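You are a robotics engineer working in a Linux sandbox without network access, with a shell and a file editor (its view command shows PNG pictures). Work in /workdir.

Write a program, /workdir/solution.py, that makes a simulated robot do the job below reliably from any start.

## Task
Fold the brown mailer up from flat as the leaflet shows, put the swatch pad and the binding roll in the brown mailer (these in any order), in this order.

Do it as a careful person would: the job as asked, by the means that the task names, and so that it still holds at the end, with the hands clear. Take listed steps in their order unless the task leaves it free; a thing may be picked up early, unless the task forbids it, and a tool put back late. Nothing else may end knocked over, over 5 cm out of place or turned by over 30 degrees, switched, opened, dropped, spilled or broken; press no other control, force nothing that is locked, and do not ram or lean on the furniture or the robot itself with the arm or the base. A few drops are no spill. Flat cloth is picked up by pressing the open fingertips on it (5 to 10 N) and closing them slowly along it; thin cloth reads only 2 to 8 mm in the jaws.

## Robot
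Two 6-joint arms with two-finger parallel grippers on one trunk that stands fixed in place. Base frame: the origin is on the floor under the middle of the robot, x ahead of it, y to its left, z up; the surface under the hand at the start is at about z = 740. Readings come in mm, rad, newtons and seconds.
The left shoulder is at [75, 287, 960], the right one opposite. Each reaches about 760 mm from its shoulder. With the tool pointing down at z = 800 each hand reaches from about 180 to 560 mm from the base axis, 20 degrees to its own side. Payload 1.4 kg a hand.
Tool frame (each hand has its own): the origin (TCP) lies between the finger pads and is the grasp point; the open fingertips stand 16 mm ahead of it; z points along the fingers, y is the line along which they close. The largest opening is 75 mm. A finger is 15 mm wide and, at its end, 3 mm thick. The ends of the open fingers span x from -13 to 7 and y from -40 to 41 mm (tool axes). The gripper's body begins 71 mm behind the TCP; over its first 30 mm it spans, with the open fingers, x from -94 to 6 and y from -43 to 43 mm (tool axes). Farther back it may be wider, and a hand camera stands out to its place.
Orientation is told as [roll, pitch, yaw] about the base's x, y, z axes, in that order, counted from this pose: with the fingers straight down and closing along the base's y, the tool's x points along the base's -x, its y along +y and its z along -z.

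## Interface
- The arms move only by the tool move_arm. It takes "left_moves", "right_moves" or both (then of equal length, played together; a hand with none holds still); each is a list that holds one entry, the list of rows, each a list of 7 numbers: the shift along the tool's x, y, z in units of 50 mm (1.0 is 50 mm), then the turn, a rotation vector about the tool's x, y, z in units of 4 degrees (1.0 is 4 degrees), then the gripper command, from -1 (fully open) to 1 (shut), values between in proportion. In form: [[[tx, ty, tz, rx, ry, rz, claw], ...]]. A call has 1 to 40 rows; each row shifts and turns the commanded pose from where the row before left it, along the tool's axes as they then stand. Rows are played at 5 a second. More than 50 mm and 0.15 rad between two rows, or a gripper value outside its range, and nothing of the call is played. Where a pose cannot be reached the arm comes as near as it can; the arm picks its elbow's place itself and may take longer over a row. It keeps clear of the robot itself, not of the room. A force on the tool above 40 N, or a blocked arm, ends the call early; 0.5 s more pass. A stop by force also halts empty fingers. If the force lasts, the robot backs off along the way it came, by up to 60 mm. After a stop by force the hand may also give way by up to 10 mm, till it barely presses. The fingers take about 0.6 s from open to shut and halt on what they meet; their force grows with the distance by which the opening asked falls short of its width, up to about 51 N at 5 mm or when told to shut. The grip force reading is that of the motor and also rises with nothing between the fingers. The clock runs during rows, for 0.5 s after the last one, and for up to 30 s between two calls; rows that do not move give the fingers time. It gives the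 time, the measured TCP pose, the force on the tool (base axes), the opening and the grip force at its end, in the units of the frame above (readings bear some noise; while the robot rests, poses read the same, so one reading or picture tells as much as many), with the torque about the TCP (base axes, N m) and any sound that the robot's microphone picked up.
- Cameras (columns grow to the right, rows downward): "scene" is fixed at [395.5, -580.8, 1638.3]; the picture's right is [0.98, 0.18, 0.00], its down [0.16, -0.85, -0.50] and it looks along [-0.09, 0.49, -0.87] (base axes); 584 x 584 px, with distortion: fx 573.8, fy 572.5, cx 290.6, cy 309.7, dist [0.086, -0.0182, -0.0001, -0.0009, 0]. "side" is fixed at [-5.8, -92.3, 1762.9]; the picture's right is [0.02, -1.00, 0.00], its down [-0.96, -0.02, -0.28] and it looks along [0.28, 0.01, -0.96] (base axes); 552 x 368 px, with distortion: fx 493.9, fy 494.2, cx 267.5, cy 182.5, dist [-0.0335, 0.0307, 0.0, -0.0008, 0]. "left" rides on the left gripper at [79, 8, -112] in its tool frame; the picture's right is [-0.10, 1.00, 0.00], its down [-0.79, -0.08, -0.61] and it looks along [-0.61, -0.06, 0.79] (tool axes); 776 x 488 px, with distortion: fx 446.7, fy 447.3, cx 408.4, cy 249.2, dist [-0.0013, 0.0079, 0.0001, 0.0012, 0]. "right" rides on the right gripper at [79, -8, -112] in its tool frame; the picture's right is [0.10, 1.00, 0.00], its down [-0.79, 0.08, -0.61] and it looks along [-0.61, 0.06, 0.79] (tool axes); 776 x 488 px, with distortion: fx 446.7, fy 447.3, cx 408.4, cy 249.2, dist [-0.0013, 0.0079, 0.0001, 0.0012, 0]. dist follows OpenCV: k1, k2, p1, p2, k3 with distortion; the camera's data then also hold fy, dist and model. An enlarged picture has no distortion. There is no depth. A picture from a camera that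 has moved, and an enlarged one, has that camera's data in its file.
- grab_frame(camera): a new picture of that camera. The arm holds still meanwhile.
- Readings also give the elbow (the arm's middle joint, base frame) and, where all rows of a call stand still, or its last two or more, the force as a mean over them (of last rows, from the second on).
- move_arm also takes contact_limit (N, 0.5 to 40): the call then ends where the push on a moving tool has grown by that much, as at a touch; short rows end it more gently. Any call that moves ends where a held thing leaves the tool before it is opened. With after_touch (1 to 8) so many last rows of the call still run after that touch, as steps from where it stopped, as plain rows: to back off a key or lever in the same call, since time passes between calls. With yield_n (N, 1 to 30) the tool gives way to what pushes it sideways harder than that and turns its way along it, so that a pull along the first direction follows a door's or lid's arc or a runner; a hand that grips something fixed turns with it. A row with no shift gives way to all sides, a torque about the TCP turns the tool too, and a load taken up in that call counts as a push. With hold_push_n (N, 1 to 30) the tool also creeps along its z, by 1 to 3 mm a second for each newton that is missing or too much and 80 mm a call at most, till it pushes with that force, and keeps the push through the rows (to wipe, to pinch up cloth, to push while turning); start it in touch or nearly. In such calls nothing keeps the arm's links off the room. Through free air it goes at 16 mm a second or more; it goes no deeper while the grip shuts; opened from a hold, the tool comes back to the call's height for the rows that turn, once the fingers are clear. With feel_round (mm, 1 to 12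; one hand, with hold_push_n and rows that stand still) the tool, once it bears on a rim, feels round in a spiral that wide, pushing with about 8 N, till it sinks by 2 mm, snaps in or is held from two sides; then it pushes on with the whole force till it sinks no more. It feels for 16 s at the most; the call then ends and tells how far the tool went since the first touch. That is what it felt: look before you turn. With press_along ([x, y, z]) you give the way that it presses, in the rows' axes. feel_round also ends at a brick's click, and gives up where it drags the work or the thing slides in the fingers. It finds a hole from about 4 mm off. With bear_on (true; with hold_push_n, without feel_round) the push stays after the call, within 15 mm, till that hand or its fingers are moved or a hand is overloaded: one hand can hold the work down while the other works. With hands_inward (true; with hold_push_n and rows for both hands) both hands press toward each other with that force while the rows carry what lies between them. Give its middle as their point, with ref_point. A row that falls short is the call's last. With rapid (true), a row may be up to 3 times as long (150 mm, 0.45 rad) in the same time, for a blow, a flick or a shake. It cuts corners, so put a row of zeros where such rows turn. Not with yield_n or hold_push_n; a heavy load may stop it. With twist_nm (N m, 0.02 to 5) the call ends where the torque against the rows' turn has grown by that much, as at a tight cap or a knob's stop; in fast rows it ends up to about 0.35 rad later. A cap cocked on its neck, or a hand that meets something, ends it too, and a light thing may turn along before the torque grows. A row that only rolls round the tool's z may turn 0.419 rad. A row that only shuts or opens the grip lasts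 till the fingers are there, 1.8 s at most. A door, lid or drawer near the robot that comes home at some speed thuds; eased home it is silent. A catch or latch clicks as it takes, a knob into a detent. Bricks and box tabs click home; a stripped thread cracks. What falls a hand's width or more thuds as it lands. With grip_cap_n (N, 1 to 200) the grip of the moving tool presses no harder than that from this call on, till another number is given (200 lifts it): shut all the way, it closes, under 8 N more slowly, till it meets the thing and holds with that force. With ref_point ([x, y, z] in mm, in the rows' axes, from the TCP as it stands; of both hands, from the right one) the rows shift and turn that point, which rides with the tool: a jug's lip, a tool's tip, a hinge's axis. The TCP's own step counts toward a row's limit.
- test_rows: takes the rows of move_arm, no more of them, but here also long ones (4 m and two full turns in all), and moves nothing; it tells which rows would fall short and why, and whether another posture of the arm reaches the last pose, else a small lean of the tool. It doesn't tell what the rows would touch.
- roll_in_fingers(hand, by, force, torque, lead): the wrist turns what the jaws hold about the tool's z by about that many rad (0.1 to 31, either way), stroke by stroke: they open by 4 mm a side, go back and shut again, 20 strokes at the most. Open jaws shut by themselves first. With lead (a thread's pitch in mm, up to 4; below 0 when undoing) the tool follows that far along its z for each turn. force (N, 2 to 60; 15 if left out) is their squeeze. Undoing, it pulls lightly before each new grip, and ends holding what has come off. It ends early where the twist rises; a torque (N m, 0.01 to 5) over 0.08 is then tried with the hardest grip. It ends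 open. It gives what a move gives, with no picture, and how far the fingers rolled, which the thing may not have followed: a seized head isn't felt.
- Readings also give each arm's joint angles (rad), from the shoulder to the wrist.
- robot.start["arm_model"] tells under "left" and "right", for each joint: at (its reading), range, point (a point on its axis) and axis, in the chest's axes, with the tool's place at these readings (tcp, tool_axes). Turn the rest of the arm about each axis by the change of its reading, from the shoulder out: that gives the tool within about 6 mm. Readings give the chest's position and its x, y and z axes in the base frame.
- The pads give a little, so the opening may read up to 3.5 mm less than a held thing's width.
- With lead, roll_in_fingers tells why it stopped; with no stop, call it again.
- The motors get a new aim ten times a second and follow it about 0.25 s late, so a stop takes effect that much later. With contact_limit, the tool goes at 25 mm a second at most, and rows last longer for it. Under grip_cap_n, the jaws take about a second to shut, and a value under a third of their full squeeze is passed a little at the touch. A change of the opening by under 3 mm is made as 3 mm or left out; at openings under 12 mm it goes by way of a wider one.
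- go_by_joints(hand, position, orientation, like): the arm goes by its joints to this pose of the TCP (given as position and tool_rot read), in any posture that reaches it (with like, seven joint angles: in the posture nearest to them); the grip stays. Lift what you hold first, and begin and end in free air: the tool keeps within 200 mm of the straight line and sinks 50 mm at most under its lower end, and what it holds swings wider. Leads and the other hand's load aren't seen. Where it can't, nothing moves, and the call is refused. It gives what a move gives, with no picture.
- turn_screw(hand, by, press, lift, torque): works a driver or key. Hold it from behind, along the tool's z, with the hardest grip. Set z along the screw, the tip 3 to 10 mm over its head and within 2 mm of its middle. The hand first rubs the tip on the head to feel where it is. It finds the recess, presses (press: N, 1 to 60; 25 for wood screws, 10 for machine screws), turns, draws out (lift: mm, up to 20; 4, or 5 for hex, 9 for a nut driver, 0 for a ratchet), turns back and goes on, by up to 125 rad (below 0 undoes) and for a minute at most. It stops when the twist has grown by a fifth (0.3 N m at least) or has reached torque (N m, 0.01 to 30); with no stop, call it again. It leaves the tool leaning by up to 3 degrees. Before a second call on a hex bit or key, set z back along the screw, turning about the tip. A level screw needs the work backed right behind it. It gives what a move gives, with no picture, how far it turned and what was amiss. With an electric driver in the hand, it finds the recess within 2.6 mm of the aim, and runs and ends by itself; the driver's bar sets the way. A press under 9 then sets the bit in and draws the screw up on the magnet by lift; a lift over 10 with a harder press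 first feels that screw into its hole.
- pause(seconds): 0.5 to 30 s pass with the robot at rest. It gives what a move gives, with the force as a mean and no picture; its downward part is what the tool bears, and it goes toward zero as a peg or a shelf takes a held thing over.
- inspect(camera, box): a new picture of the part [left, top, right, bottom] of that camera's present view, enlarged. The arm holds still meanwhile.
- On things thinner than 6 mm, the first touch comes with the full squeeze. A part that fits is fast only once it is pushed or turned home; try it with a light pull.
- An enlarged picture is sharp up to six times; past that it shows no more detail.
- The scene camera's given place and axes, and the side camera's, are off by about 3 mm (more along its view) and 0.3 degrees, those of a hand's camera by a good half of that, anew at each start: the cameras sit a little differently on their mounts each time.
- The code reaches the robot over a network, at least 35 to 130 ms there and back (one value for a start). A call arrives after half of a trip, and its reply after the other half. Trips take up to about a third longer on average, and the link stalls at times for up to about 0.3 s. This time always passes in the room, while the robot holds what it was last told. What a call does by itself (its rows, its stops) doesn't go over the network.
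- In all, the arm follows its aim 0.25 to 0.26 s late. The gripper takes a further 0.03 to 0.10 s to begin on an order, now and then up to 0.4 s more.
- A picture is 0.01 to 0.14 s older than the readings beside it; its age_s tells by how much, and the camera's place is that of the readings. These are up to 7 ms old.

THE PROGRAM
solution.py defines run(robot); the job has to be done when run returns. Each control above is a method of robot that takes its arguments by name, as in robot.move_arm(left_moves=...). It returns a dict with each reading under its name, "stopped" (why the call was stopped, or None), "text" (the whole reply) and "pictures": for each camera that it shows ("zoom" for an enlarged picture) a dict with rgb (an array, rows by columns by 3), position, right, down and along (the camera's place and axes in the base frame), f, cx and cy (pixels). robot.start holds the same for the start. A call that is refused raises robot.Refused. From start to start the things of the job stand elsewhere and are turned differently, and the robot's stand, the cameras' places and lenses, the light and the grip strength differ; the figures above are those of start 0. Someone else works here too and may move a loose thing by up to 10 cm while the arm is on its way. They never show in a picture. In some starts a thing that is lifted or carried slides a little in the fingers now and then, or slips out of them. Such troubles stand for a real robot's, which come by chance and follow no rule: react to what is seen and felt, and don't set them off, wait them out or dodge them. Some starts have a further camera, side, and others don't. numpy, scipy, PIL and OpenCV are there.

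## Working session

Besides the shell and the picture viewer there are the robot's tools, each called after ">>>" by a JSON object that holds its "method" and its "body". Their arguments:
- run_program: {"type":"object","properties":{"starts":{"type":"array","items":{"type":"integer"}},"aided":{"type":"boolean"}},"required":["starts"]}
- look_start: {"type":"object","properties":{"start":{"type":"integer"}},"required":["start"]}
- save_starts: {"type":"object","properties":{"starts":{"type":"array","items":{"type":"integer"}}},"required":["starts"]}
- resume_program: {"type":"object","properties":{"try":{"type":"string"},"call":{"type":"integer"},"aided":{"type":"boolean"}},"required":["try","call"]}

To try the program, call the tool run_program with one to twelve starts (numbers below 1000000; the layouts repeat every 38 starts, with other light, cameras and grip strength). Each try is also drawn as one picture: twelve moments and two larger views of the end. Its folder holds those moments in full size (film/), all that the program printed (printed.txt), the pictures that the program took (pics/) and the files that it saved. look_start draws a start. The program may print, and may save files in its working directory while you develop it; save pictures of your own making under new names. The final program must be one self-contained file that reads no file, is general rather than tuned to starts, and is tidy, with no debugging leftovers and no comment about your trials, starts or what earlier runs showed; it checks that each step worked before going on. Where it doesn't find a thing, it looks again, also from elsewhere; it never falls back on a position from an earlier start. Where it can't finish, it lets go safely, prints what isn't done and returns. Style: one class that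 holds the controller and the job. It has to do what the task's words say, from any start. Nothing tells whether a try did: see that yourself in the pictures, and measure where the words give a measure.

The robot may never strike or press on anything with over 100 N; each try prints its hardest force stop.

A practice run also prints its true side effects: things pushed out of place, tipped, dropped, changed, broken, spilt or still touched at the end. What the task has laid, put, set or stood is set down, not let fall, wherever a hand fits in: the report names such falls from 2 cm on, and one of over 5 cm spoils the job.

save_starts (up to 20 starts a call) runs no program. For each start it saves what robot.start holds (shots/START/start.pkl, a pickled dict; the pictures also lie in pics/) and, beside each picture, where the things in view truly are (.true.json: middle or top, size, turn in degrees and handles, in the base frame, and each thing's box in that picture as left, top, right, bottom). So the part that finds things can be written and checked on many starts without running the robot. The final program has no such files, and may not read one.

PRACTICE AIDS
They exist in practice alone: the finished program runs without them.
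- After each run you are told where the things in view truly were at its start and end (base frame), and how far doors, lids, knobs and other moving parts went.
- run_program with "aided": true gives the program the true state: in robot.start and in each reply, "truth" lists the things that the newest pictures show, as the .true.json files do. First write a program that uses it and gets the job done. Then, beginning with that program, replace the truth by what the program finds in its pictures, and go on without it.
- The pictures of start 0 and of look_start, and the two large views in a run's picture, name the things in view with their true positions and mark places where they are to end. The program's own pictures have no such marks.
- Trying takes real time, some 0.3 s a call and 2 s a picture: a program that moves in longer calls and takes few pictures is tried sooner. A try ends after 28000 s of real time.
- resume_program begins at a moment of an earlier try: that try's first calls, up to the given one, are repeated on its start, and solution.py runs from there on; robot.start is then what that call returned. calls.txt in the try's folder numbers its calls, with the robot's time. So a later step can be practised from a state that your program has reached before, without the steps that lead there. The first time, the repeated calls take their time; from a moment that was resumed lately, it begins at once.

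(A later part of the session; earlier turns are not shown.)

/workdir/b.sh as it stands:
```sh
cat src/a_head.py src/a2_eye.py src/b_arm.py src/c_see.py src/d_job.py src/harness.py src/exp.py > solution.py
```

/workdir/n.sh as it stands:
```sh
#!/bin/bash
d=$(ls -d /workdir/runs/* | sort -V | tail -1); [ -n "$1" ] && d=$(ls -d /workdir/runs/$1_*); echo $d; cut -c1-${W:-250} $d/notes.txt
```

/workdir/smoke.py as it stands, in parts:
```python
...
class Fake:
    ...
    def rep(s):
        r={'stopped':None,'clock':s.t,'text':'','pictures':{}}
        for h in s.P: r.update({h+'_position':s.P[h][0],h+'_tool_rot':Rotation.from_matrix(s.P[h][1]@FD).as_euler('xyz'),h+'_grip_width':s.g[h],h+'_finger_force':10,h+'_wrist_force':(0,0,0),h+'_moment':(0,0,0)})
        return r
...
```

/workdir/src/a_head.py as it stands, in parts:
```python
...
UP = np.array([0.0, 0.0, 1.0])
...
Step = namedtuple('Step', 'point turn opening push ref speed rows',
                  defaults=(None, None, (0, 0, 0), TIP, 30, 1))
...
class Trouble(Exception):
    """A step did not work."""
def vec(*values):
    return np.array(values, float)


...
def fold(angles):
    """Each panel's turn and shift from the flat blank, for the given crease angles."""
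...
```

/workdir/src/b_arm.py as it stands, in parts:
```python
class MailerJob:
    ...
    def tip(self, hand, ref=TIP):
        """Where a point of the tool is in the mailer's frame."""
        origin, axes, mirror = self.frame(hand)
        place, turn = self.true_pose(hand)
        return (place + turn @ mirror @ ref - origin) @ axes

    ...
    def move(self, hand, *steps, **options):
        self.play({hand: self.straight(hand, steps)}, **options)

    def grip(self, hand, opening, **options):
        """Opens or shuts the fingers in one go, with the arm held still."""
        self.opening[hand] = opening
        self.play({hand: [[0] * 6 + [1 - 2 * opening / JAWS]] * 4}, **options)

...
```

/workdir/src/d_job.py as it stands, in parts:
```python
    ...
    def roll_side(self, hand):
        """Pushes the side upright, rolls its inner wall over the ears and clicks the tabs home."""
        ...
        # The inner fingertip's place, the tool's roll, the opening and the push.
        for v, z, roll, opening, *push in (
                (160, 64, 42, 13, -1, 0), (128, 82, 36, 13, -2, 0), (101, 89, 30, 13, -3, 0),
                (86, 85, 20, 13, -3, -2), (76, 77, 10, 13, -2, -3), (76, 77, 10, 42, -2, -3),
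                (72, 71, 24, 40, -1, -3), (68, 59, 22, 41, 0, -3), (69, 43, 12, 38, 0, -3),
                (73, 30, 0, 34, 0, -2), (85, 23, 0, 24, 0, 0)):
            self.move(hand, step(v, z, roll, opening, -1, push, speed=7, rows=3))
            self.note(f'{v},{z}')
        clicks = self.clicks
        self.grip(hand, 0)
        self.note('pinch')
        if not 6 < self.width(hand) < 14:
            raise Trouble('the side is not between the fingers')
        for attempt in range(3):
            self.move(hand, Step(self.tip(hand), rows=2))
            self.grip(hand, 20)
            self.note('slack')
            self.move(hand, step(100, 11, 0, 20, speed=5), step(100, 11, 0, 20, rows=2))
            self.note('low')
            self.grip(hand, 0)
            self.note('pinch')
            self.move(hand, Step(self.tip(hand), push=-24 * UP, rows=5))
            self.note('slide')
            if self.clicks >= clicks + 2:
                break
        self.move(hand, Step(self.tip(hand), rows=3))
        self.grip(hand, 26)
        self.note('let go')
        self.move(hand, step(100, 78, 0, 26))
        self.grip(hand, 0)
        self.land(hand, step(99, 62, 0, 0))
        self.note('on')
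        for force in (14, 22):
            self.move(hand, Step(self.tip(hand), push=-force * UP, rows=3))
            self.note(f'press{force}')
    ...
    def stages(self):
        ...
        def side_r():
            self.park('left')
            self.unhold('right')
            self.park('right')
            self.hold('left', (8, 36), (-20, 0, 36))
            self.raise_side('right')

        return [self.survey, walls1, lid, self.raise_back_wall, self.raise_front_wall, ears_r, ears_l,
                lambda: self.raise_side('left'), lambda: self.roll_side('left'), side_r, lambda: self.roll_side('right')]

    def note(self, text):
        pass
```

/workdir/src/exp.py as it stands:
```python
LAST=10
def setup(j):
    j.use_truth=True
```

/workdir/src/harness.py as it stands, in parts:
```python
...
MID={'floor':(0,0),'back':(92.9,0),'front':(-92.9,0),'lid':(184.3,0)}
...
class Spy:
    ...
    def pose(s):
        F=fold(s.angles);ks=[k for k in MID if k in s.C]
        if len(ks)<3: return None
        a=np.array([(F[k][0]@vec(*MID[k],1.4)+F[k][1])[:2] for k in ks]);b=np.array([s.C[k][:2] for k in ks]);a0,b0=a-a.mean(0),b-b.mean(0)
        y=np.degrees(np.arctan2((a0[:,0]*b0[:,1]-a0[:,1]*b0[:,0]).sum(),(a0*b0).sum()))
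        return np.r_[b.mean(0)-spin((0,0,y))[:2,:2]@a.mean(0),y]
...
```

```bash
cd /workdir; W=150 ./n.sh
```

```text
/workdir/runs/085_start25
resumed /workdir/runs/084_start25/states.pkl 7
== stage 7 at 367.4
[370] look0: l(-15,188,99) e(0,0,0) F(2,0,0) g75/0 Lfe=92 Lbe=92 front=81 back=83 Rfe=92 Rbe=90 lid=-7  
[374] rim 1.8: l(-17,192,11) e(-2,3,0) F(1,7,9) g75/0   
[376] lift: l(-16,177,50) e(-1,4,-1) F(2,6,2) g75/0 Lt=21 Li=20  
[381] look1: l(-15,211,54) e(0,0,0) F(0,0,1) g75/0 Lt=7 Li=6  
[384] under: l(-17,185,31) e(-2,-3,1) F(1,1,0) g75/0   
[385] 210,16: l(-16,181,39) e(-1,0,-2) F(-1,0,-1) g75/0 Lo=4 Lt=9 Li=8  
[386] 190,42: l(-14,163,63) e(1,3,-3) F(1,3,-1) g75/0 Lo=13 Lt=17 Li=15  
[388] 166,62: l(-14,142,81) e(1,6,-5) F(-3,2,0) g75/0 Lo=28 Lt=18  
[390] 133,79: l(-15,107,100) e(0,3,-3) F(-1,2,0) g75/0 Lo=61 Lt=14 Li=11  
[391] 102,88: l(-16,74,110) e(-1,2,-3) F(1,2,0) g75/0 Lo=85  
[400] look2: l(-16,205,118) e(-1,0,-1) F(0,1,-1) g75/0 Lo=47 Lt=9 Li=8  
== stage 8 at 400.1
[402] behind: l(-16,210,51) e(-1,0,0) F(-2,-1,1) g13/0   
[404] 160,64: l(-16,162,61) e(-1,-3,0) F(1,2,-2) g13/0   
[406] 128,82: l(-16,131,79) e(-1,-3,0) F(1,1,-2) g13/0 Lo=74  
[408] 101,89: l(-16,102,88) e(-1,-4,1) F(1,1,-1) g13/0 Lo=91 Lt=13 Li=11  
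[409] 86,85: l(-16,91,83) e(-1,-1,-1) F(-1,4,2) g13/0 Lt=28 Lfe=102 Lbe=106 Li=18  
[410] 76,77: l(-15,84,76) e(0,1,-1) F(-1,3,3) g13/0 Lt=48  
[412] 76,77: l(-15,91,75) e(0,-5,0) F(1,-1,2) g42/1 Lt=53 Lfe=97 Lbe=99  
[414] 72,71: l(-16,88,65) e(-1,-2,0) F(-1,0,3) g39/1 Lt=61 Lbe=98  
[415] 68,59: l(-16,87,52) e(-1,0,0) F(-2,2,4) g42/0 Lt=75 Li=26  
[417] 69,43: l(-15,86,40) e(0,-2,0) F(2,0,4) g40/0 Lfe=95 Lbe=95 Li=51 front=83  
[418] 73,30: l(-15,89,31) e(0,-1,0) F(-2,1,3) g34/1 Lo=89 Lt=81 Lfe=91 Lbe=91 Li=64  
[420] 85,23: l(-15,96,25) e(0,-1,1) F(0,-1,3) g24/1 Lt=88 Li=72 front=84  
[421] pinch: l(-16,100,25) e(-1,3,1) F(-1,3,4) g9/40 Lt=69 Li=111  
[424] slack: l(-15,97,24) e(1,-3,0) F(0,1,2) g20/1 Li=97  
[426] low: l(-14,98,13) e(1,-2,1) F(0,0,2) g20/0 Lt=74 Li=96  
[427] pinch: l(-14,101,12) e(1,1,0) F(1,0,3) g8/48 Lt=71 Li=109  
[429] slide: l(-14,101,12) e(1,1,0) F(-1,1,26) g8/48   
[432] slack: l(-15,102,12) e(-1,0,0) F(1,1,0) g20/0 Lt=69  
[433] low: l(-16,101,12) e(-1,1,-1) F(2,0,-1) g20/0   
[435] pinch: l(-16,101,12) e(-1,1,-1) F(-3,2,1) g8/52   
[436] slide: l(-16,101,11) e(0,0,-1) F(-3,1,27) g8/52   
[439] slack: l(-16,100,11) e(0,0,0) F(0,1,1) g20/0   
[441] low: l(-15,99,12) e(0,-1,-1) F(0,0,0) g20/0   
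[442] pinch: l(-15,100,12) e(0,0,-1) F(0,1,0) g8/52 Li=111  
[444] slide: l(-15,101,11) e(0,1,-1) F(-1,2,27) g8/52   
[447] let go: l(-15,99,11) e(0,-1,0) F(-1,0,1) g27/0 Li=101  
[452] on: l(-16,98,65) e(-1,-1,2) F(0,0,9) g0/36 Lo=51 Lt=49 Li=70  
[453] press14: l(-16,95,65) e(0,-3,0) F(-1,0,16) g0/36 Lo=53 Lfe=93 Lbe=93 back=85  
[454] press22: l(-16,94,64) e(-1,-1,-1) F(0,-1,24) g0/36 Lt=47 Lfe=95 Lbe=95 Li=73  
[456] look3: l(-15,130,129) e(0,0,-2) F(-1,0,-2) g0/36 Lfe=92 Lbe=92 Li=66  
== stage 9 at 456.4
[461] unhold: r(-15,50,93) e(0,1,0) F(3,-1,0) g50/0   
[464] look4: l(-23,44,90) e(-1,-2,1) F(-1,2,1) g50/0   
[468] hold: l(13,31,9) e(0,-1,0) F(-2,3,25) g50/0 Lo=46 Lbe=90 Li=70 M[ 0.9  3.5 -1. ] 
[470] look5: r(-15,190,100) e(0,2,1) F(-2,1,0) g75/0  M[ 0.9  3.5 -1. ] 
[474] rim 0.7: r(-17,191,10) e(-2,3,0) F(-2,9,0) g75/0   
[476] lift: r(-18,178,48) e(-3,6,-1) F(0,7,2) g75/1 Ri=20 Rt=19  
[481] look6: r(-14,212,56) e(1,2,1) F(2,0,1) g75/0 Ri=7 Rt=6  
[483] under: r(-16,187,29) e(-1,0,1) F(1,0,0) g75/0   
[484] 210,16: r(-16,184,39) e(-1,3,-2) F(-1,0,0) g75/1 Ri=9 Rt=8 Ro=4  
[486] 190,42: r(-15,165,63) e(0,5,-3) F(3,0,-2) g75/0 Ri=16 Rt=15 Ro=13  
[488] 166,62: r(-15,144,82) e(0,8,-4) F(-3,3,0) g75/0 Rt=17 Ro=28  
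[489] 133,79: r(-14,109,101) e(1,6,-3) F(0,2,0) g75/1 Ri=13 Rt=14 Ro=58  
[491] 102,88: r(-15,76,111) e(0,4,-1) F(-3,1,-1) g75/0 Ri=12 Rt=12 Ro=83  
[500] look7: r(-15,208,118) e(0,2,-2) F(-1,0,-1) g75/0 Ri=8 Rt=8 M[ 1.7 -6.9  0.2] 
== stage 10 at 499.8
[502] behind: r(-14,211,53) e(1,2,1) F(-1,0,1) g13/0 Ro=45 M[-1.6  6.9 -0.2] 
[504] 160,64: r(-16,165,62) e(-1,0,1) F(3,-1,-2) g13/0  M[-1.5  6.9 -0.2] 
[506] 128,82: r(-16,132,80) e(-1,-1,0) F(-1,1,0) g13/0 Ro=68 M[-1.5  6.9 -0.2] 
[508] 101,89: r(-16,104,90) e(-1,-3,3) F(-5,2,0) g13/0 Ro=87 M[-1.5  7.  -0.2] 
[509] 86,85: r(-16,91,86) e(-1,-1,2) F(-2,2,2) g13/0 Ri=16 Rt=17 Ro=90 M[-1.5  6.9 -0.2] 
[510] 76,77: r(-16,81,79) e(-1,-2,2) F(-4,3,4) g13/0 Ri=20 Rt=38 Rbe=91 M[-1.4  6.9 -0.2] 
[511] 76,77: r(-15,91,76) e(0,-5,1) F(3,-2,2) g42/1 Rt=47 M[-1.5  7.  -0.2] 
[513] 72,71: r(-15,87,67) e(0,-3,3) F(2,-1,2) g39/1 Ri=19 Rt=54 M[-1.4  6.9 -0.2] 
[514] 68,59: r(-17,86,55) e(-2,-1,2) F(0,-1,3) g39/1 Rt=80 Ro=86 M[-1.3  6.8 -0.3] 
[515] 69,43: r(-17,86,43) e(-2,-2,2) F(-3,1,5) g39/1 front=88 Ri=23 Rfe=95 Rt=98 Ro=90 M[-1.3  6.9 -0.2] 
[517] 73,30: r(-15,85,34) e(0,-5,2) F(-3,1,3) g34/1 Ri=40 Rfe=93 M[-1.2  6.9 -0.2] 
[518] 85,23: r(-14,89,28) e(1,-8,3) F(-1,-3,3) g24/1 Ri=57 M[-1.3  6.8 -0.2] 
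[520] pinch: r(-16,90,28) e(-1,-7,3) F(1,1,6) g15/52 Ri=91 Rfe=91 Rt=77 Rbe=90 M[-1.2  7.  -0.2] 
EXC Trouble the side is not between the fingers ['<lambda>:990', 'roll_side:931']
[520] end: l(10,34,9) e(0,-2,0) F(-2,3,25) g50/0  M[-1.2  7.  -0.2] 
[520] end: r(-16,90,28) e(-1,-7,3) F(1,1,6) g15/52  M[-1.2  7.  -0.2] 
```

```bash
cd /workdir; python3 - <<'E'
s=open('src/harness.py').read()
s=s.replace("F=fold(s.angles);ks=[k for k in MID if k in s.C]","""F=fold(s.angles);ks=[k for k in MID if k in s.C and abs((F[k][0]@vec(*MID[k],1.4)+F[k][1])[2]+740-s.C[k][2])<2.5]""")
open('src/harness.py','w').write(s)
s=open('src/d_job.py').read()
a=s.index("        clicks = self.clicks\n        self.grip(hand, 0)");b=s.index("        self.move(hand, Step(self.tip(hand), rows=3))\n        self.grip(hand, 26)")
s=s[:a]+'''
    def seat_side(self, hand):
        step = partial(self.side_step, hand)
        clicks = self.clicks
        for z in (18, 13, 11):
            self.move(hand, Step(self.tip(hand), push=-8 * UP, rows=2))
            self.grip(hand, 0, grip_cap_n=200)
            self.note('pinch')
            width = self.width(hand)
            self.move(hand, Step(self.tip(hand), rows=2))
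            self.grip(hand, width + 11)
            self.note('slack')
            if width < 11:
                break
            self.move(hand, step(99, z, 0, width + 11, speed=5, rows=2))
        if not 6 < width < 11:
            raise Trouble('the side is not between the fingers')
        for cap in (8, 12, 16):
            if self.clicks >= clicks + 2:
                break
            self.move(hand, step(100, 20, 0, 20, speed=5), step(100, 20, 0, 20, rows=2))
            self.grip(hand, 0, grip_cap_n=cap)
            self.note(f'pinch{cap}')
            for _ in range(2):
                self.move(hand, Step(self.tip(hand), push=-27 * UP, rows=5))
                self.note('slide')
            self.move(hand, Step(self.tip(hand), rows=3))
            self.grip(hand, 20)
            self.note('slack')
'''+s[b:]
s=s.replace("lambda: self.roll_side('left'), side_r, lambda: self.roll_side('right')]","lambda: self.roll_side('left'), lambda: self.seat_side('left'),\n                side_r, lambda: self.roll_side('right'), lambda: self.seat_side('right')]")
open('src/d_job.py','w').write(s)
E
sed -i 's/LAST=10/LAST=12/' src/exp.py; sh b.sh; python3 smoke.py 85 8
```

```text
EXC Trouble the side is not between the fingers ['<lambda>:1002', 'seat_side:943']
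[424] end: l(-24,100,17) e(-1,0,-1) F(0,0,0) g11/10   
[424] end: r(10,41,10) e(-5,2,2) F(0,0,0) g50/10   

resume 085_start25 [['197', '400.1'], ['198', '400.3']]
```

```bash
cd /workdir; sed -i "s/h+'_grip_width':s.g\[h\]/h+'_grip_width':max(s.g[h],9)/" smoke.py dry.py; python3 smoke.py 85 8
```

```text
ok 184 s, 4602 chars
resume 085_start25 [['197', '400.1'], ['198', '400.3']]
```

>>> {"method": "resume_program", "body": {"try": "085_start25", "call": 197, "aided": true}}

```text
start 25: the program ran to its end; ended at 517 s after 71 calls; force stops 0; side effects: mailer is still touched; mailer right inner is still touched; picture: runs/086_start25/film.png
truly, at the start (base frame, mm): brown mailer middle [410.0, 125.0, 741.0], turned -78.0 degrees; swatch pad middle [557.0, -105.0, 752.0], turned 164.0 degrees; brown mailer inside top [414.0, 126.0, 743.0], turned -78.0 degrees; binding roll middle [386.0, -208.0, 756.0], turned 56.0 degrees; brown mailer left outer wall middle [382.0, 254.0, 741.0], turned to 0.0 degrees (shut 90.0, open 0.0); brown mailer left wall top middle [375.0, 286.0, 741.0], turned to 0.0 degrees (shut 90.0, open 0.0); brown mailer left front ear middle [293.0, 231.0, 741.0], turned to 0.0 degrees (shut 90.0, open 0.0); brown mailer left back ear middle [472.0, 270.0, 741.0], turned to 0.0 degrees (shut 90.0, open 0.0); brown mailer left inner wall middle [368.0, 317.0, 741.0], turned to 0.0 degrees (shut 90.0, open 0.0); brown mailer front wall middle [320.0, 105.0, 741.0], turned to 0.0 degrees (shut 90.0, open 0.0); brown mailer right inner wall middle [452.0, -67.0, 741.0], turned to 0.0 degrees (shut 90.0, open 0.0); brown mailer back wall middle [501.0, 145.0, 741.0], turned to 0.0 degrees (shut 90.0, open 0.0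); brown mailer right front ear middle [348.0, -20.0, 741.0], turned to -0.0 degrees (shut 90.0, open 0.0); brown mailer right wall top middle [445.0, -36.0, 741.0], turned to 0.0 degrees (shut 90.0, open 0.0); brown mailer right outer wall middle [439.0, -5.0, 741.0], turned to 0.0 degrees (shut 90.0, open 0.0); brown mailer left lid wing middle [568.0, 276.0, 741.0], turned to 0.0 degrees (shut 90.0, open 0.0)
truly, at the end (base frame, mm): brown mailer middle [420.0, 124.0, 741.0], turned -77.0 degrees; swatch pad middle [566.0, -108.0, 752.0], turned 161.0 degrees; brown mailer inside top [424.0, 125.0, 743.0], turned -77.0 degrees; binding roll middle [386.0, -208.0, 756.0], turned 56.0 degrees; brown mailer right wall top middle [445.0, 16.0, 800.0], turned to 80.3 degrees (shut 90.0, open 0.0); brown mailer right inner wall middle [438.0, 46.0, 802.0], turned to 18.9 degrees (shut 90.0, open 0.0); brown mailer right front ear middle [407.0, 19.0, 770.0], turned to 91.7 degrees (shut 90.0, open 0.0); brown mailer right outer wall middle [445.0, 18.0, 770.0], turned to 79.1 degrees (shut 90.0, open 0.0); brown mailer left inner wall middle [399.0, 218.0, 771.0], turned to 86.9 degrees (shut 90.0, open 0.0); brown mailer left outer wall middle [397.0, 225.0, 771.0], turned to 89.5 degrees (shut 90.0, open 0.0); brown mailer back wall middle [484.0, 138.0, 771.0], turned to 88.3 degrees (shut 90.0, open 0.0); brown mailer right back ear middle [478.0, 34.0, 770.0], turned to 89.7 degrees (shut 90.0, open 0.0); brown mailer front wall middle [357.0, 109.0, 770.0], turned to 88.3 degrees (shut 90.0, open 0.0); brown mailer left back ear middle [433.0, 229.0, 770.0], turned to 89.5 degrees (shut 90.0, open 0.0); brown mailer left front ear middle [363.0, 213.0, 770.0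], turned to 89.5 degrees (shut 90.0, open 0.0); brown mailer left wall top middle [398.0, 221.0, 799.0], turned to 92.4 degrees (shut 90.0, open 0.0)
truly, parts that move: brown mailer left outer wall turns from 90 (shut) to 0 (open) degrees: 0 at the start, 0 to 91.9 on the way, 89.5 at the end; brown mailer left wall top turns from 90 (shut) to 0 (open) degrees: 0 at the start, 0 to 93.9 on the way, 92.4 at the end; brown mailer left front ear turns from 90 (shut) to 0 (open) degrees: 0 at the start, 0 to 101.6 on the way, 89.5 at the end; brown mailer left back ear turns from 90 (shut) to 0 (open) degrees: 0 at the start, 0 to 106.2 on the way, 89.5 at the end; brown mailer left inner wall turns from 90 (shut) to 0 (open) degrees: 0 at the start, 0 to 111 on the way, 86.9 at the end; brown mailer front wall turns from 90 (shut) to 0 (open) degrees: 0 at the start, 0 to 88.3 on the way, 88.3 at the end; brown mailer right inner wall turns from 90 (shut) to 0 (open) degrees: 0 at the start, 0 to 21.1 on the way, 18.9 at the end; brown mailer back wall turns from 90 (shut) to 0 (open) degrees: 0 at the start, 0 to 88.3 on the way, 88.3 at the end
```

```bash
cd /workdir; W=130 ./n.sh | grep -v "^\[[0-9]*\] [0-9]*,[0-9]*:" 
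```

```text
/workdir/runs/086_start25
resumed /workdir/runs/085_start25/states.pkl 8
== stage 8 at 401.3
[403] behind: l(-16,210,51) e(-1,0,0) F(-1,-1,2) g13/0 Lo=47 Lt=9 Lfe=92 Lbe=92 Li=8 front=81 back=83 Rfe=92 Rbe=90 lid=-7  
== stage 9 at 421.1
[424] pinch: l(-15,100,23) e(0,4,-2) F(2,2,6) g9/52 Lo=90 Lt=72 Li=108 back=85  
[427] slack: l(-16,100,23) e(-1,1,-1) F(0,0,1) g20/0 Lt=69  
[430] pinch8: l(-15,101,21) e(0,1,-1) F(0,1,0) g9/20 Li=111  
[432] slide: l(-15,102,19) e(0,1,-2) F(1,0,25) g9/21 Lt=80 Li=100  CLICKCLICK
[434] slide: l(-15,103,17) e(0,1,-2) F(0,0,26) g9/21 front=87 back=87  
[438] slack: l(-15,101,18) e(1,-1,1) F(0,1,0) g20/0   
[440] let go: l(-15,101,17) e(0,0,-1) F(1,0,-1) g26/0   
[446] on: l(-17,99,64) e(-2,0,1) F(-1,0,13) g0/31   
[448] press14: l(-16,98,64) e(0,-1,0) F(0,1,19) g0/32 Lt=88 Li=93  
[449] press22: l(-17,98,63) e(-1,0,-1) F(1,0,24) g0/32 Lt=94 Li=87  
[451] look0: l(-16,130,130) e(-1,0,-1) F(2,-1,0) g0/32   
== stage 10 at 450.8
[455] unhold: r(-15,50,93) e(0,1,0) F(3,-2,-1) g50/0   
[459] look1: l(-23,46,90) e(-1,0,0) F(-1,1,0) g50/0   
[462] hold: l(12,32,9) e(1,-1,0) F(-3,3,24) g50/0  M[ 3.1 -0.9 -0. ] 
[464] look2: r(-15,189,100) e(0,1,0) F(-3,1,0) g75/0  M[ 3.  -0.9 -0.1] 
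[468] rim 0.6: r(-17,191,10) e(-2,2,0) F(1,8,2) g75/1   
[470] lift: r(-18,178,49) e(-3,5,0) F(-3,9,2) g75/0 Ri=21 Rt=19  
[475] look3: r(-15,212,56) e(0,1,2) F(0,0,0) g75/0 Ri=7 Rt=6  
[478] under: r(-16,186,31) e(-1,-1,2) F(2,1,0) g75/0   
[494] look4: r(-16,206,118) e(-1,0,-1) F(1,-1,-2) g75/0 Ri=9 Rt=8  
== stage 11 at 494.0
[496] behind: r(-14,210,54) e(1,1,3) F(0,1,2) g13/0 Ro=45  
== stage 12 at 512.5
[515] pinch: r(-17,99,59) e(2,3,11) F(-1,2,23) g5/52 front=88 Ri=18 Rt=98 Rbe=90  
EXC Trouble a move ended early (stopped in row 2 (right hand): the held thing left the tool; the commanded pose is now the measure
[517] end: l(18,28,16) e(10,-6,7) F(-1,1,4) g50/0 Rt=80 Ro=79  
[517] end: r(-14,99,65) e(0,0,0) F(0,1,2) g0/38   
```

```bash
cd /workdir && cat n.sh b.sh && wc -l src/* && W=170 ./n.sh 086 | sed -n '/stage 10/,$p'
```

```text
#!/bin/bash
d=$(ls -d /workdir/runs/* | sort -V | tail -1); [ -n "$1" ] && d=$(ls -d /workdir/runs/$1_*); echo $d; cut -c1-${W:-250} $d/notes.txt
cat src/a_head.py src/a2_eye.py src/b_arm.py src/c_see.py src/d_job.py src/harness.py src/exp.py > solution.py
  196 src/a2_eye.py
  150 src/a_head.py
  237 src/b_arm.py
   94 src/c_see.py
  331 src/d_job.py
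    3 src/exp.py
   97 src/harness.py
 1108 total
== stage 10 at 450.8
[455] unhold: r(-15,50,93) e(0,1,0) F(3,-2,-1) g50/0   
[459] look1: l(-23,46,90) e(-1,0,0) F(-1,1,0) g50/0   
[462] hold: l(12,32,9) e(1,-1,0) F(-3,3,24) g50/0  M[ 3.1 -0.9 -0. ] 
[464] look2: r(-15,189,100) e(0,1,0) F(-3,1,0) g75/0  M[ 3.  -0.9 -0.1] 
[468] rim 0.6: r(-17,191,10) e(-2,2,0) F(1,8,2) g75/1   
[470] lift: r(-18,178,49) e(-3,5,0) F(-3,9,2) g75/0 Ri=21 Rt=19  
[475] look3: r(-15,212,56) e(0,1,2) F(0,0,0) g75/0 Ri=7 Rt=6  
[478] under: r(-16,186,31) e(-1,-1,2) F(2,1,0) g75/0   
[479] 210,16: r(-15,183,39) e(0,2,-1) F(-2,0,-1) g75/0 Ri=10 Rt=9 Ro=4  
[480] 190,42: r(-15,165,65) e(0,4,-2) F(3,1,-1) g75/1 Ri=16 Rt=16 Ro=13  
[482] 166,62: r(-14,144,82) e(1,8,-4) F(-3,3,1) g75/1 Rt=17 Ro=28  
[484] 133,79: r(-14,108,102) e(1,4,-2) F(-2,2,-1) g75/1 Ri=13 Rt=13 Ro=60  
[485] 102,88: r(-15,76,113) e(0,3,0) F(-1,2,0) g75/0 Ro=83  
[494] look4: r(-16,206,118) e(-1,0,-1) F(1,-1,-2) g75/0 Ri=9 Rt=8  
== stage 11 at 494.0
[496] behind: r(-14,210,54) e(1,1,3) F(0,1,2) g13/0 Ro=45  
[498] 160,64: r(-16,165,62) e(-1,0,1) F(1,0,0) g13/0 Ro=47  
[500] 128,82: r(-16,132,80) e(-1,-1,1) F(0,1,-1) g13/0 Ro=73  
[502] 101,89: r(-15,103,92) e(0,-4,4) F(3,1,-1) g13/0 Rt=10 Ro=90  
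[503] 86,85: r(-16,91,87) e(-1,-1,3) F(-3,3,2) g13/0 Ri=20 Rt=23  
[504] 76,77: r(-15,82,79) e(0,0,2) F(-1,2,3) g13/0 Rt=42  
[506] 76,77: r(-15,92,75) e(0,-5,1) F(-1,1,3) g42/0 Rt=50  
[507] 72,71: r(-17,86,69) e(-2,-4,5) F(1,0,8) g39/0 Lt=92 Ri=18  
[509] 68,59: r(-18,84,66) e(-3,-3,14) F(-3,7,22) g41/0 Rt=52 Rbe=91  
[510] 69,43: r(-20,86,57) e(-5,-2,16) F(-4,5,30) g38/0 Rt=62  
[511] 73,30: r(-20,90,50) e(-5,0,19) F(-4,0,30) g35/0 Rt=76  
[512] 85,23: r(-20,96,48) e(-5,-1,24) F(-4,-1,38) g24/2 Ri=17 Rt=81  
== stage 12 at 512.5
[515] pinch: r(-17,99,59) e(2,3,11) F(-1,2,23) g5/52 front=88 Ri=18 Rt=98 Rbe=90  
EXC Trouble a move ended early (stopped in row 2 (right hand): the held thing left the tool; the commanded pose is now the measured one) ['<lambda>:1003', 'seat_side:936'
[517] end: l(18,28,16) e(10,-6,7) F(-1,1,4) g50/0 Rt=80 Ro=79  
[517] end: r(-14,99,65) e(0,0,0) F(0,1,2) g0/38   
```

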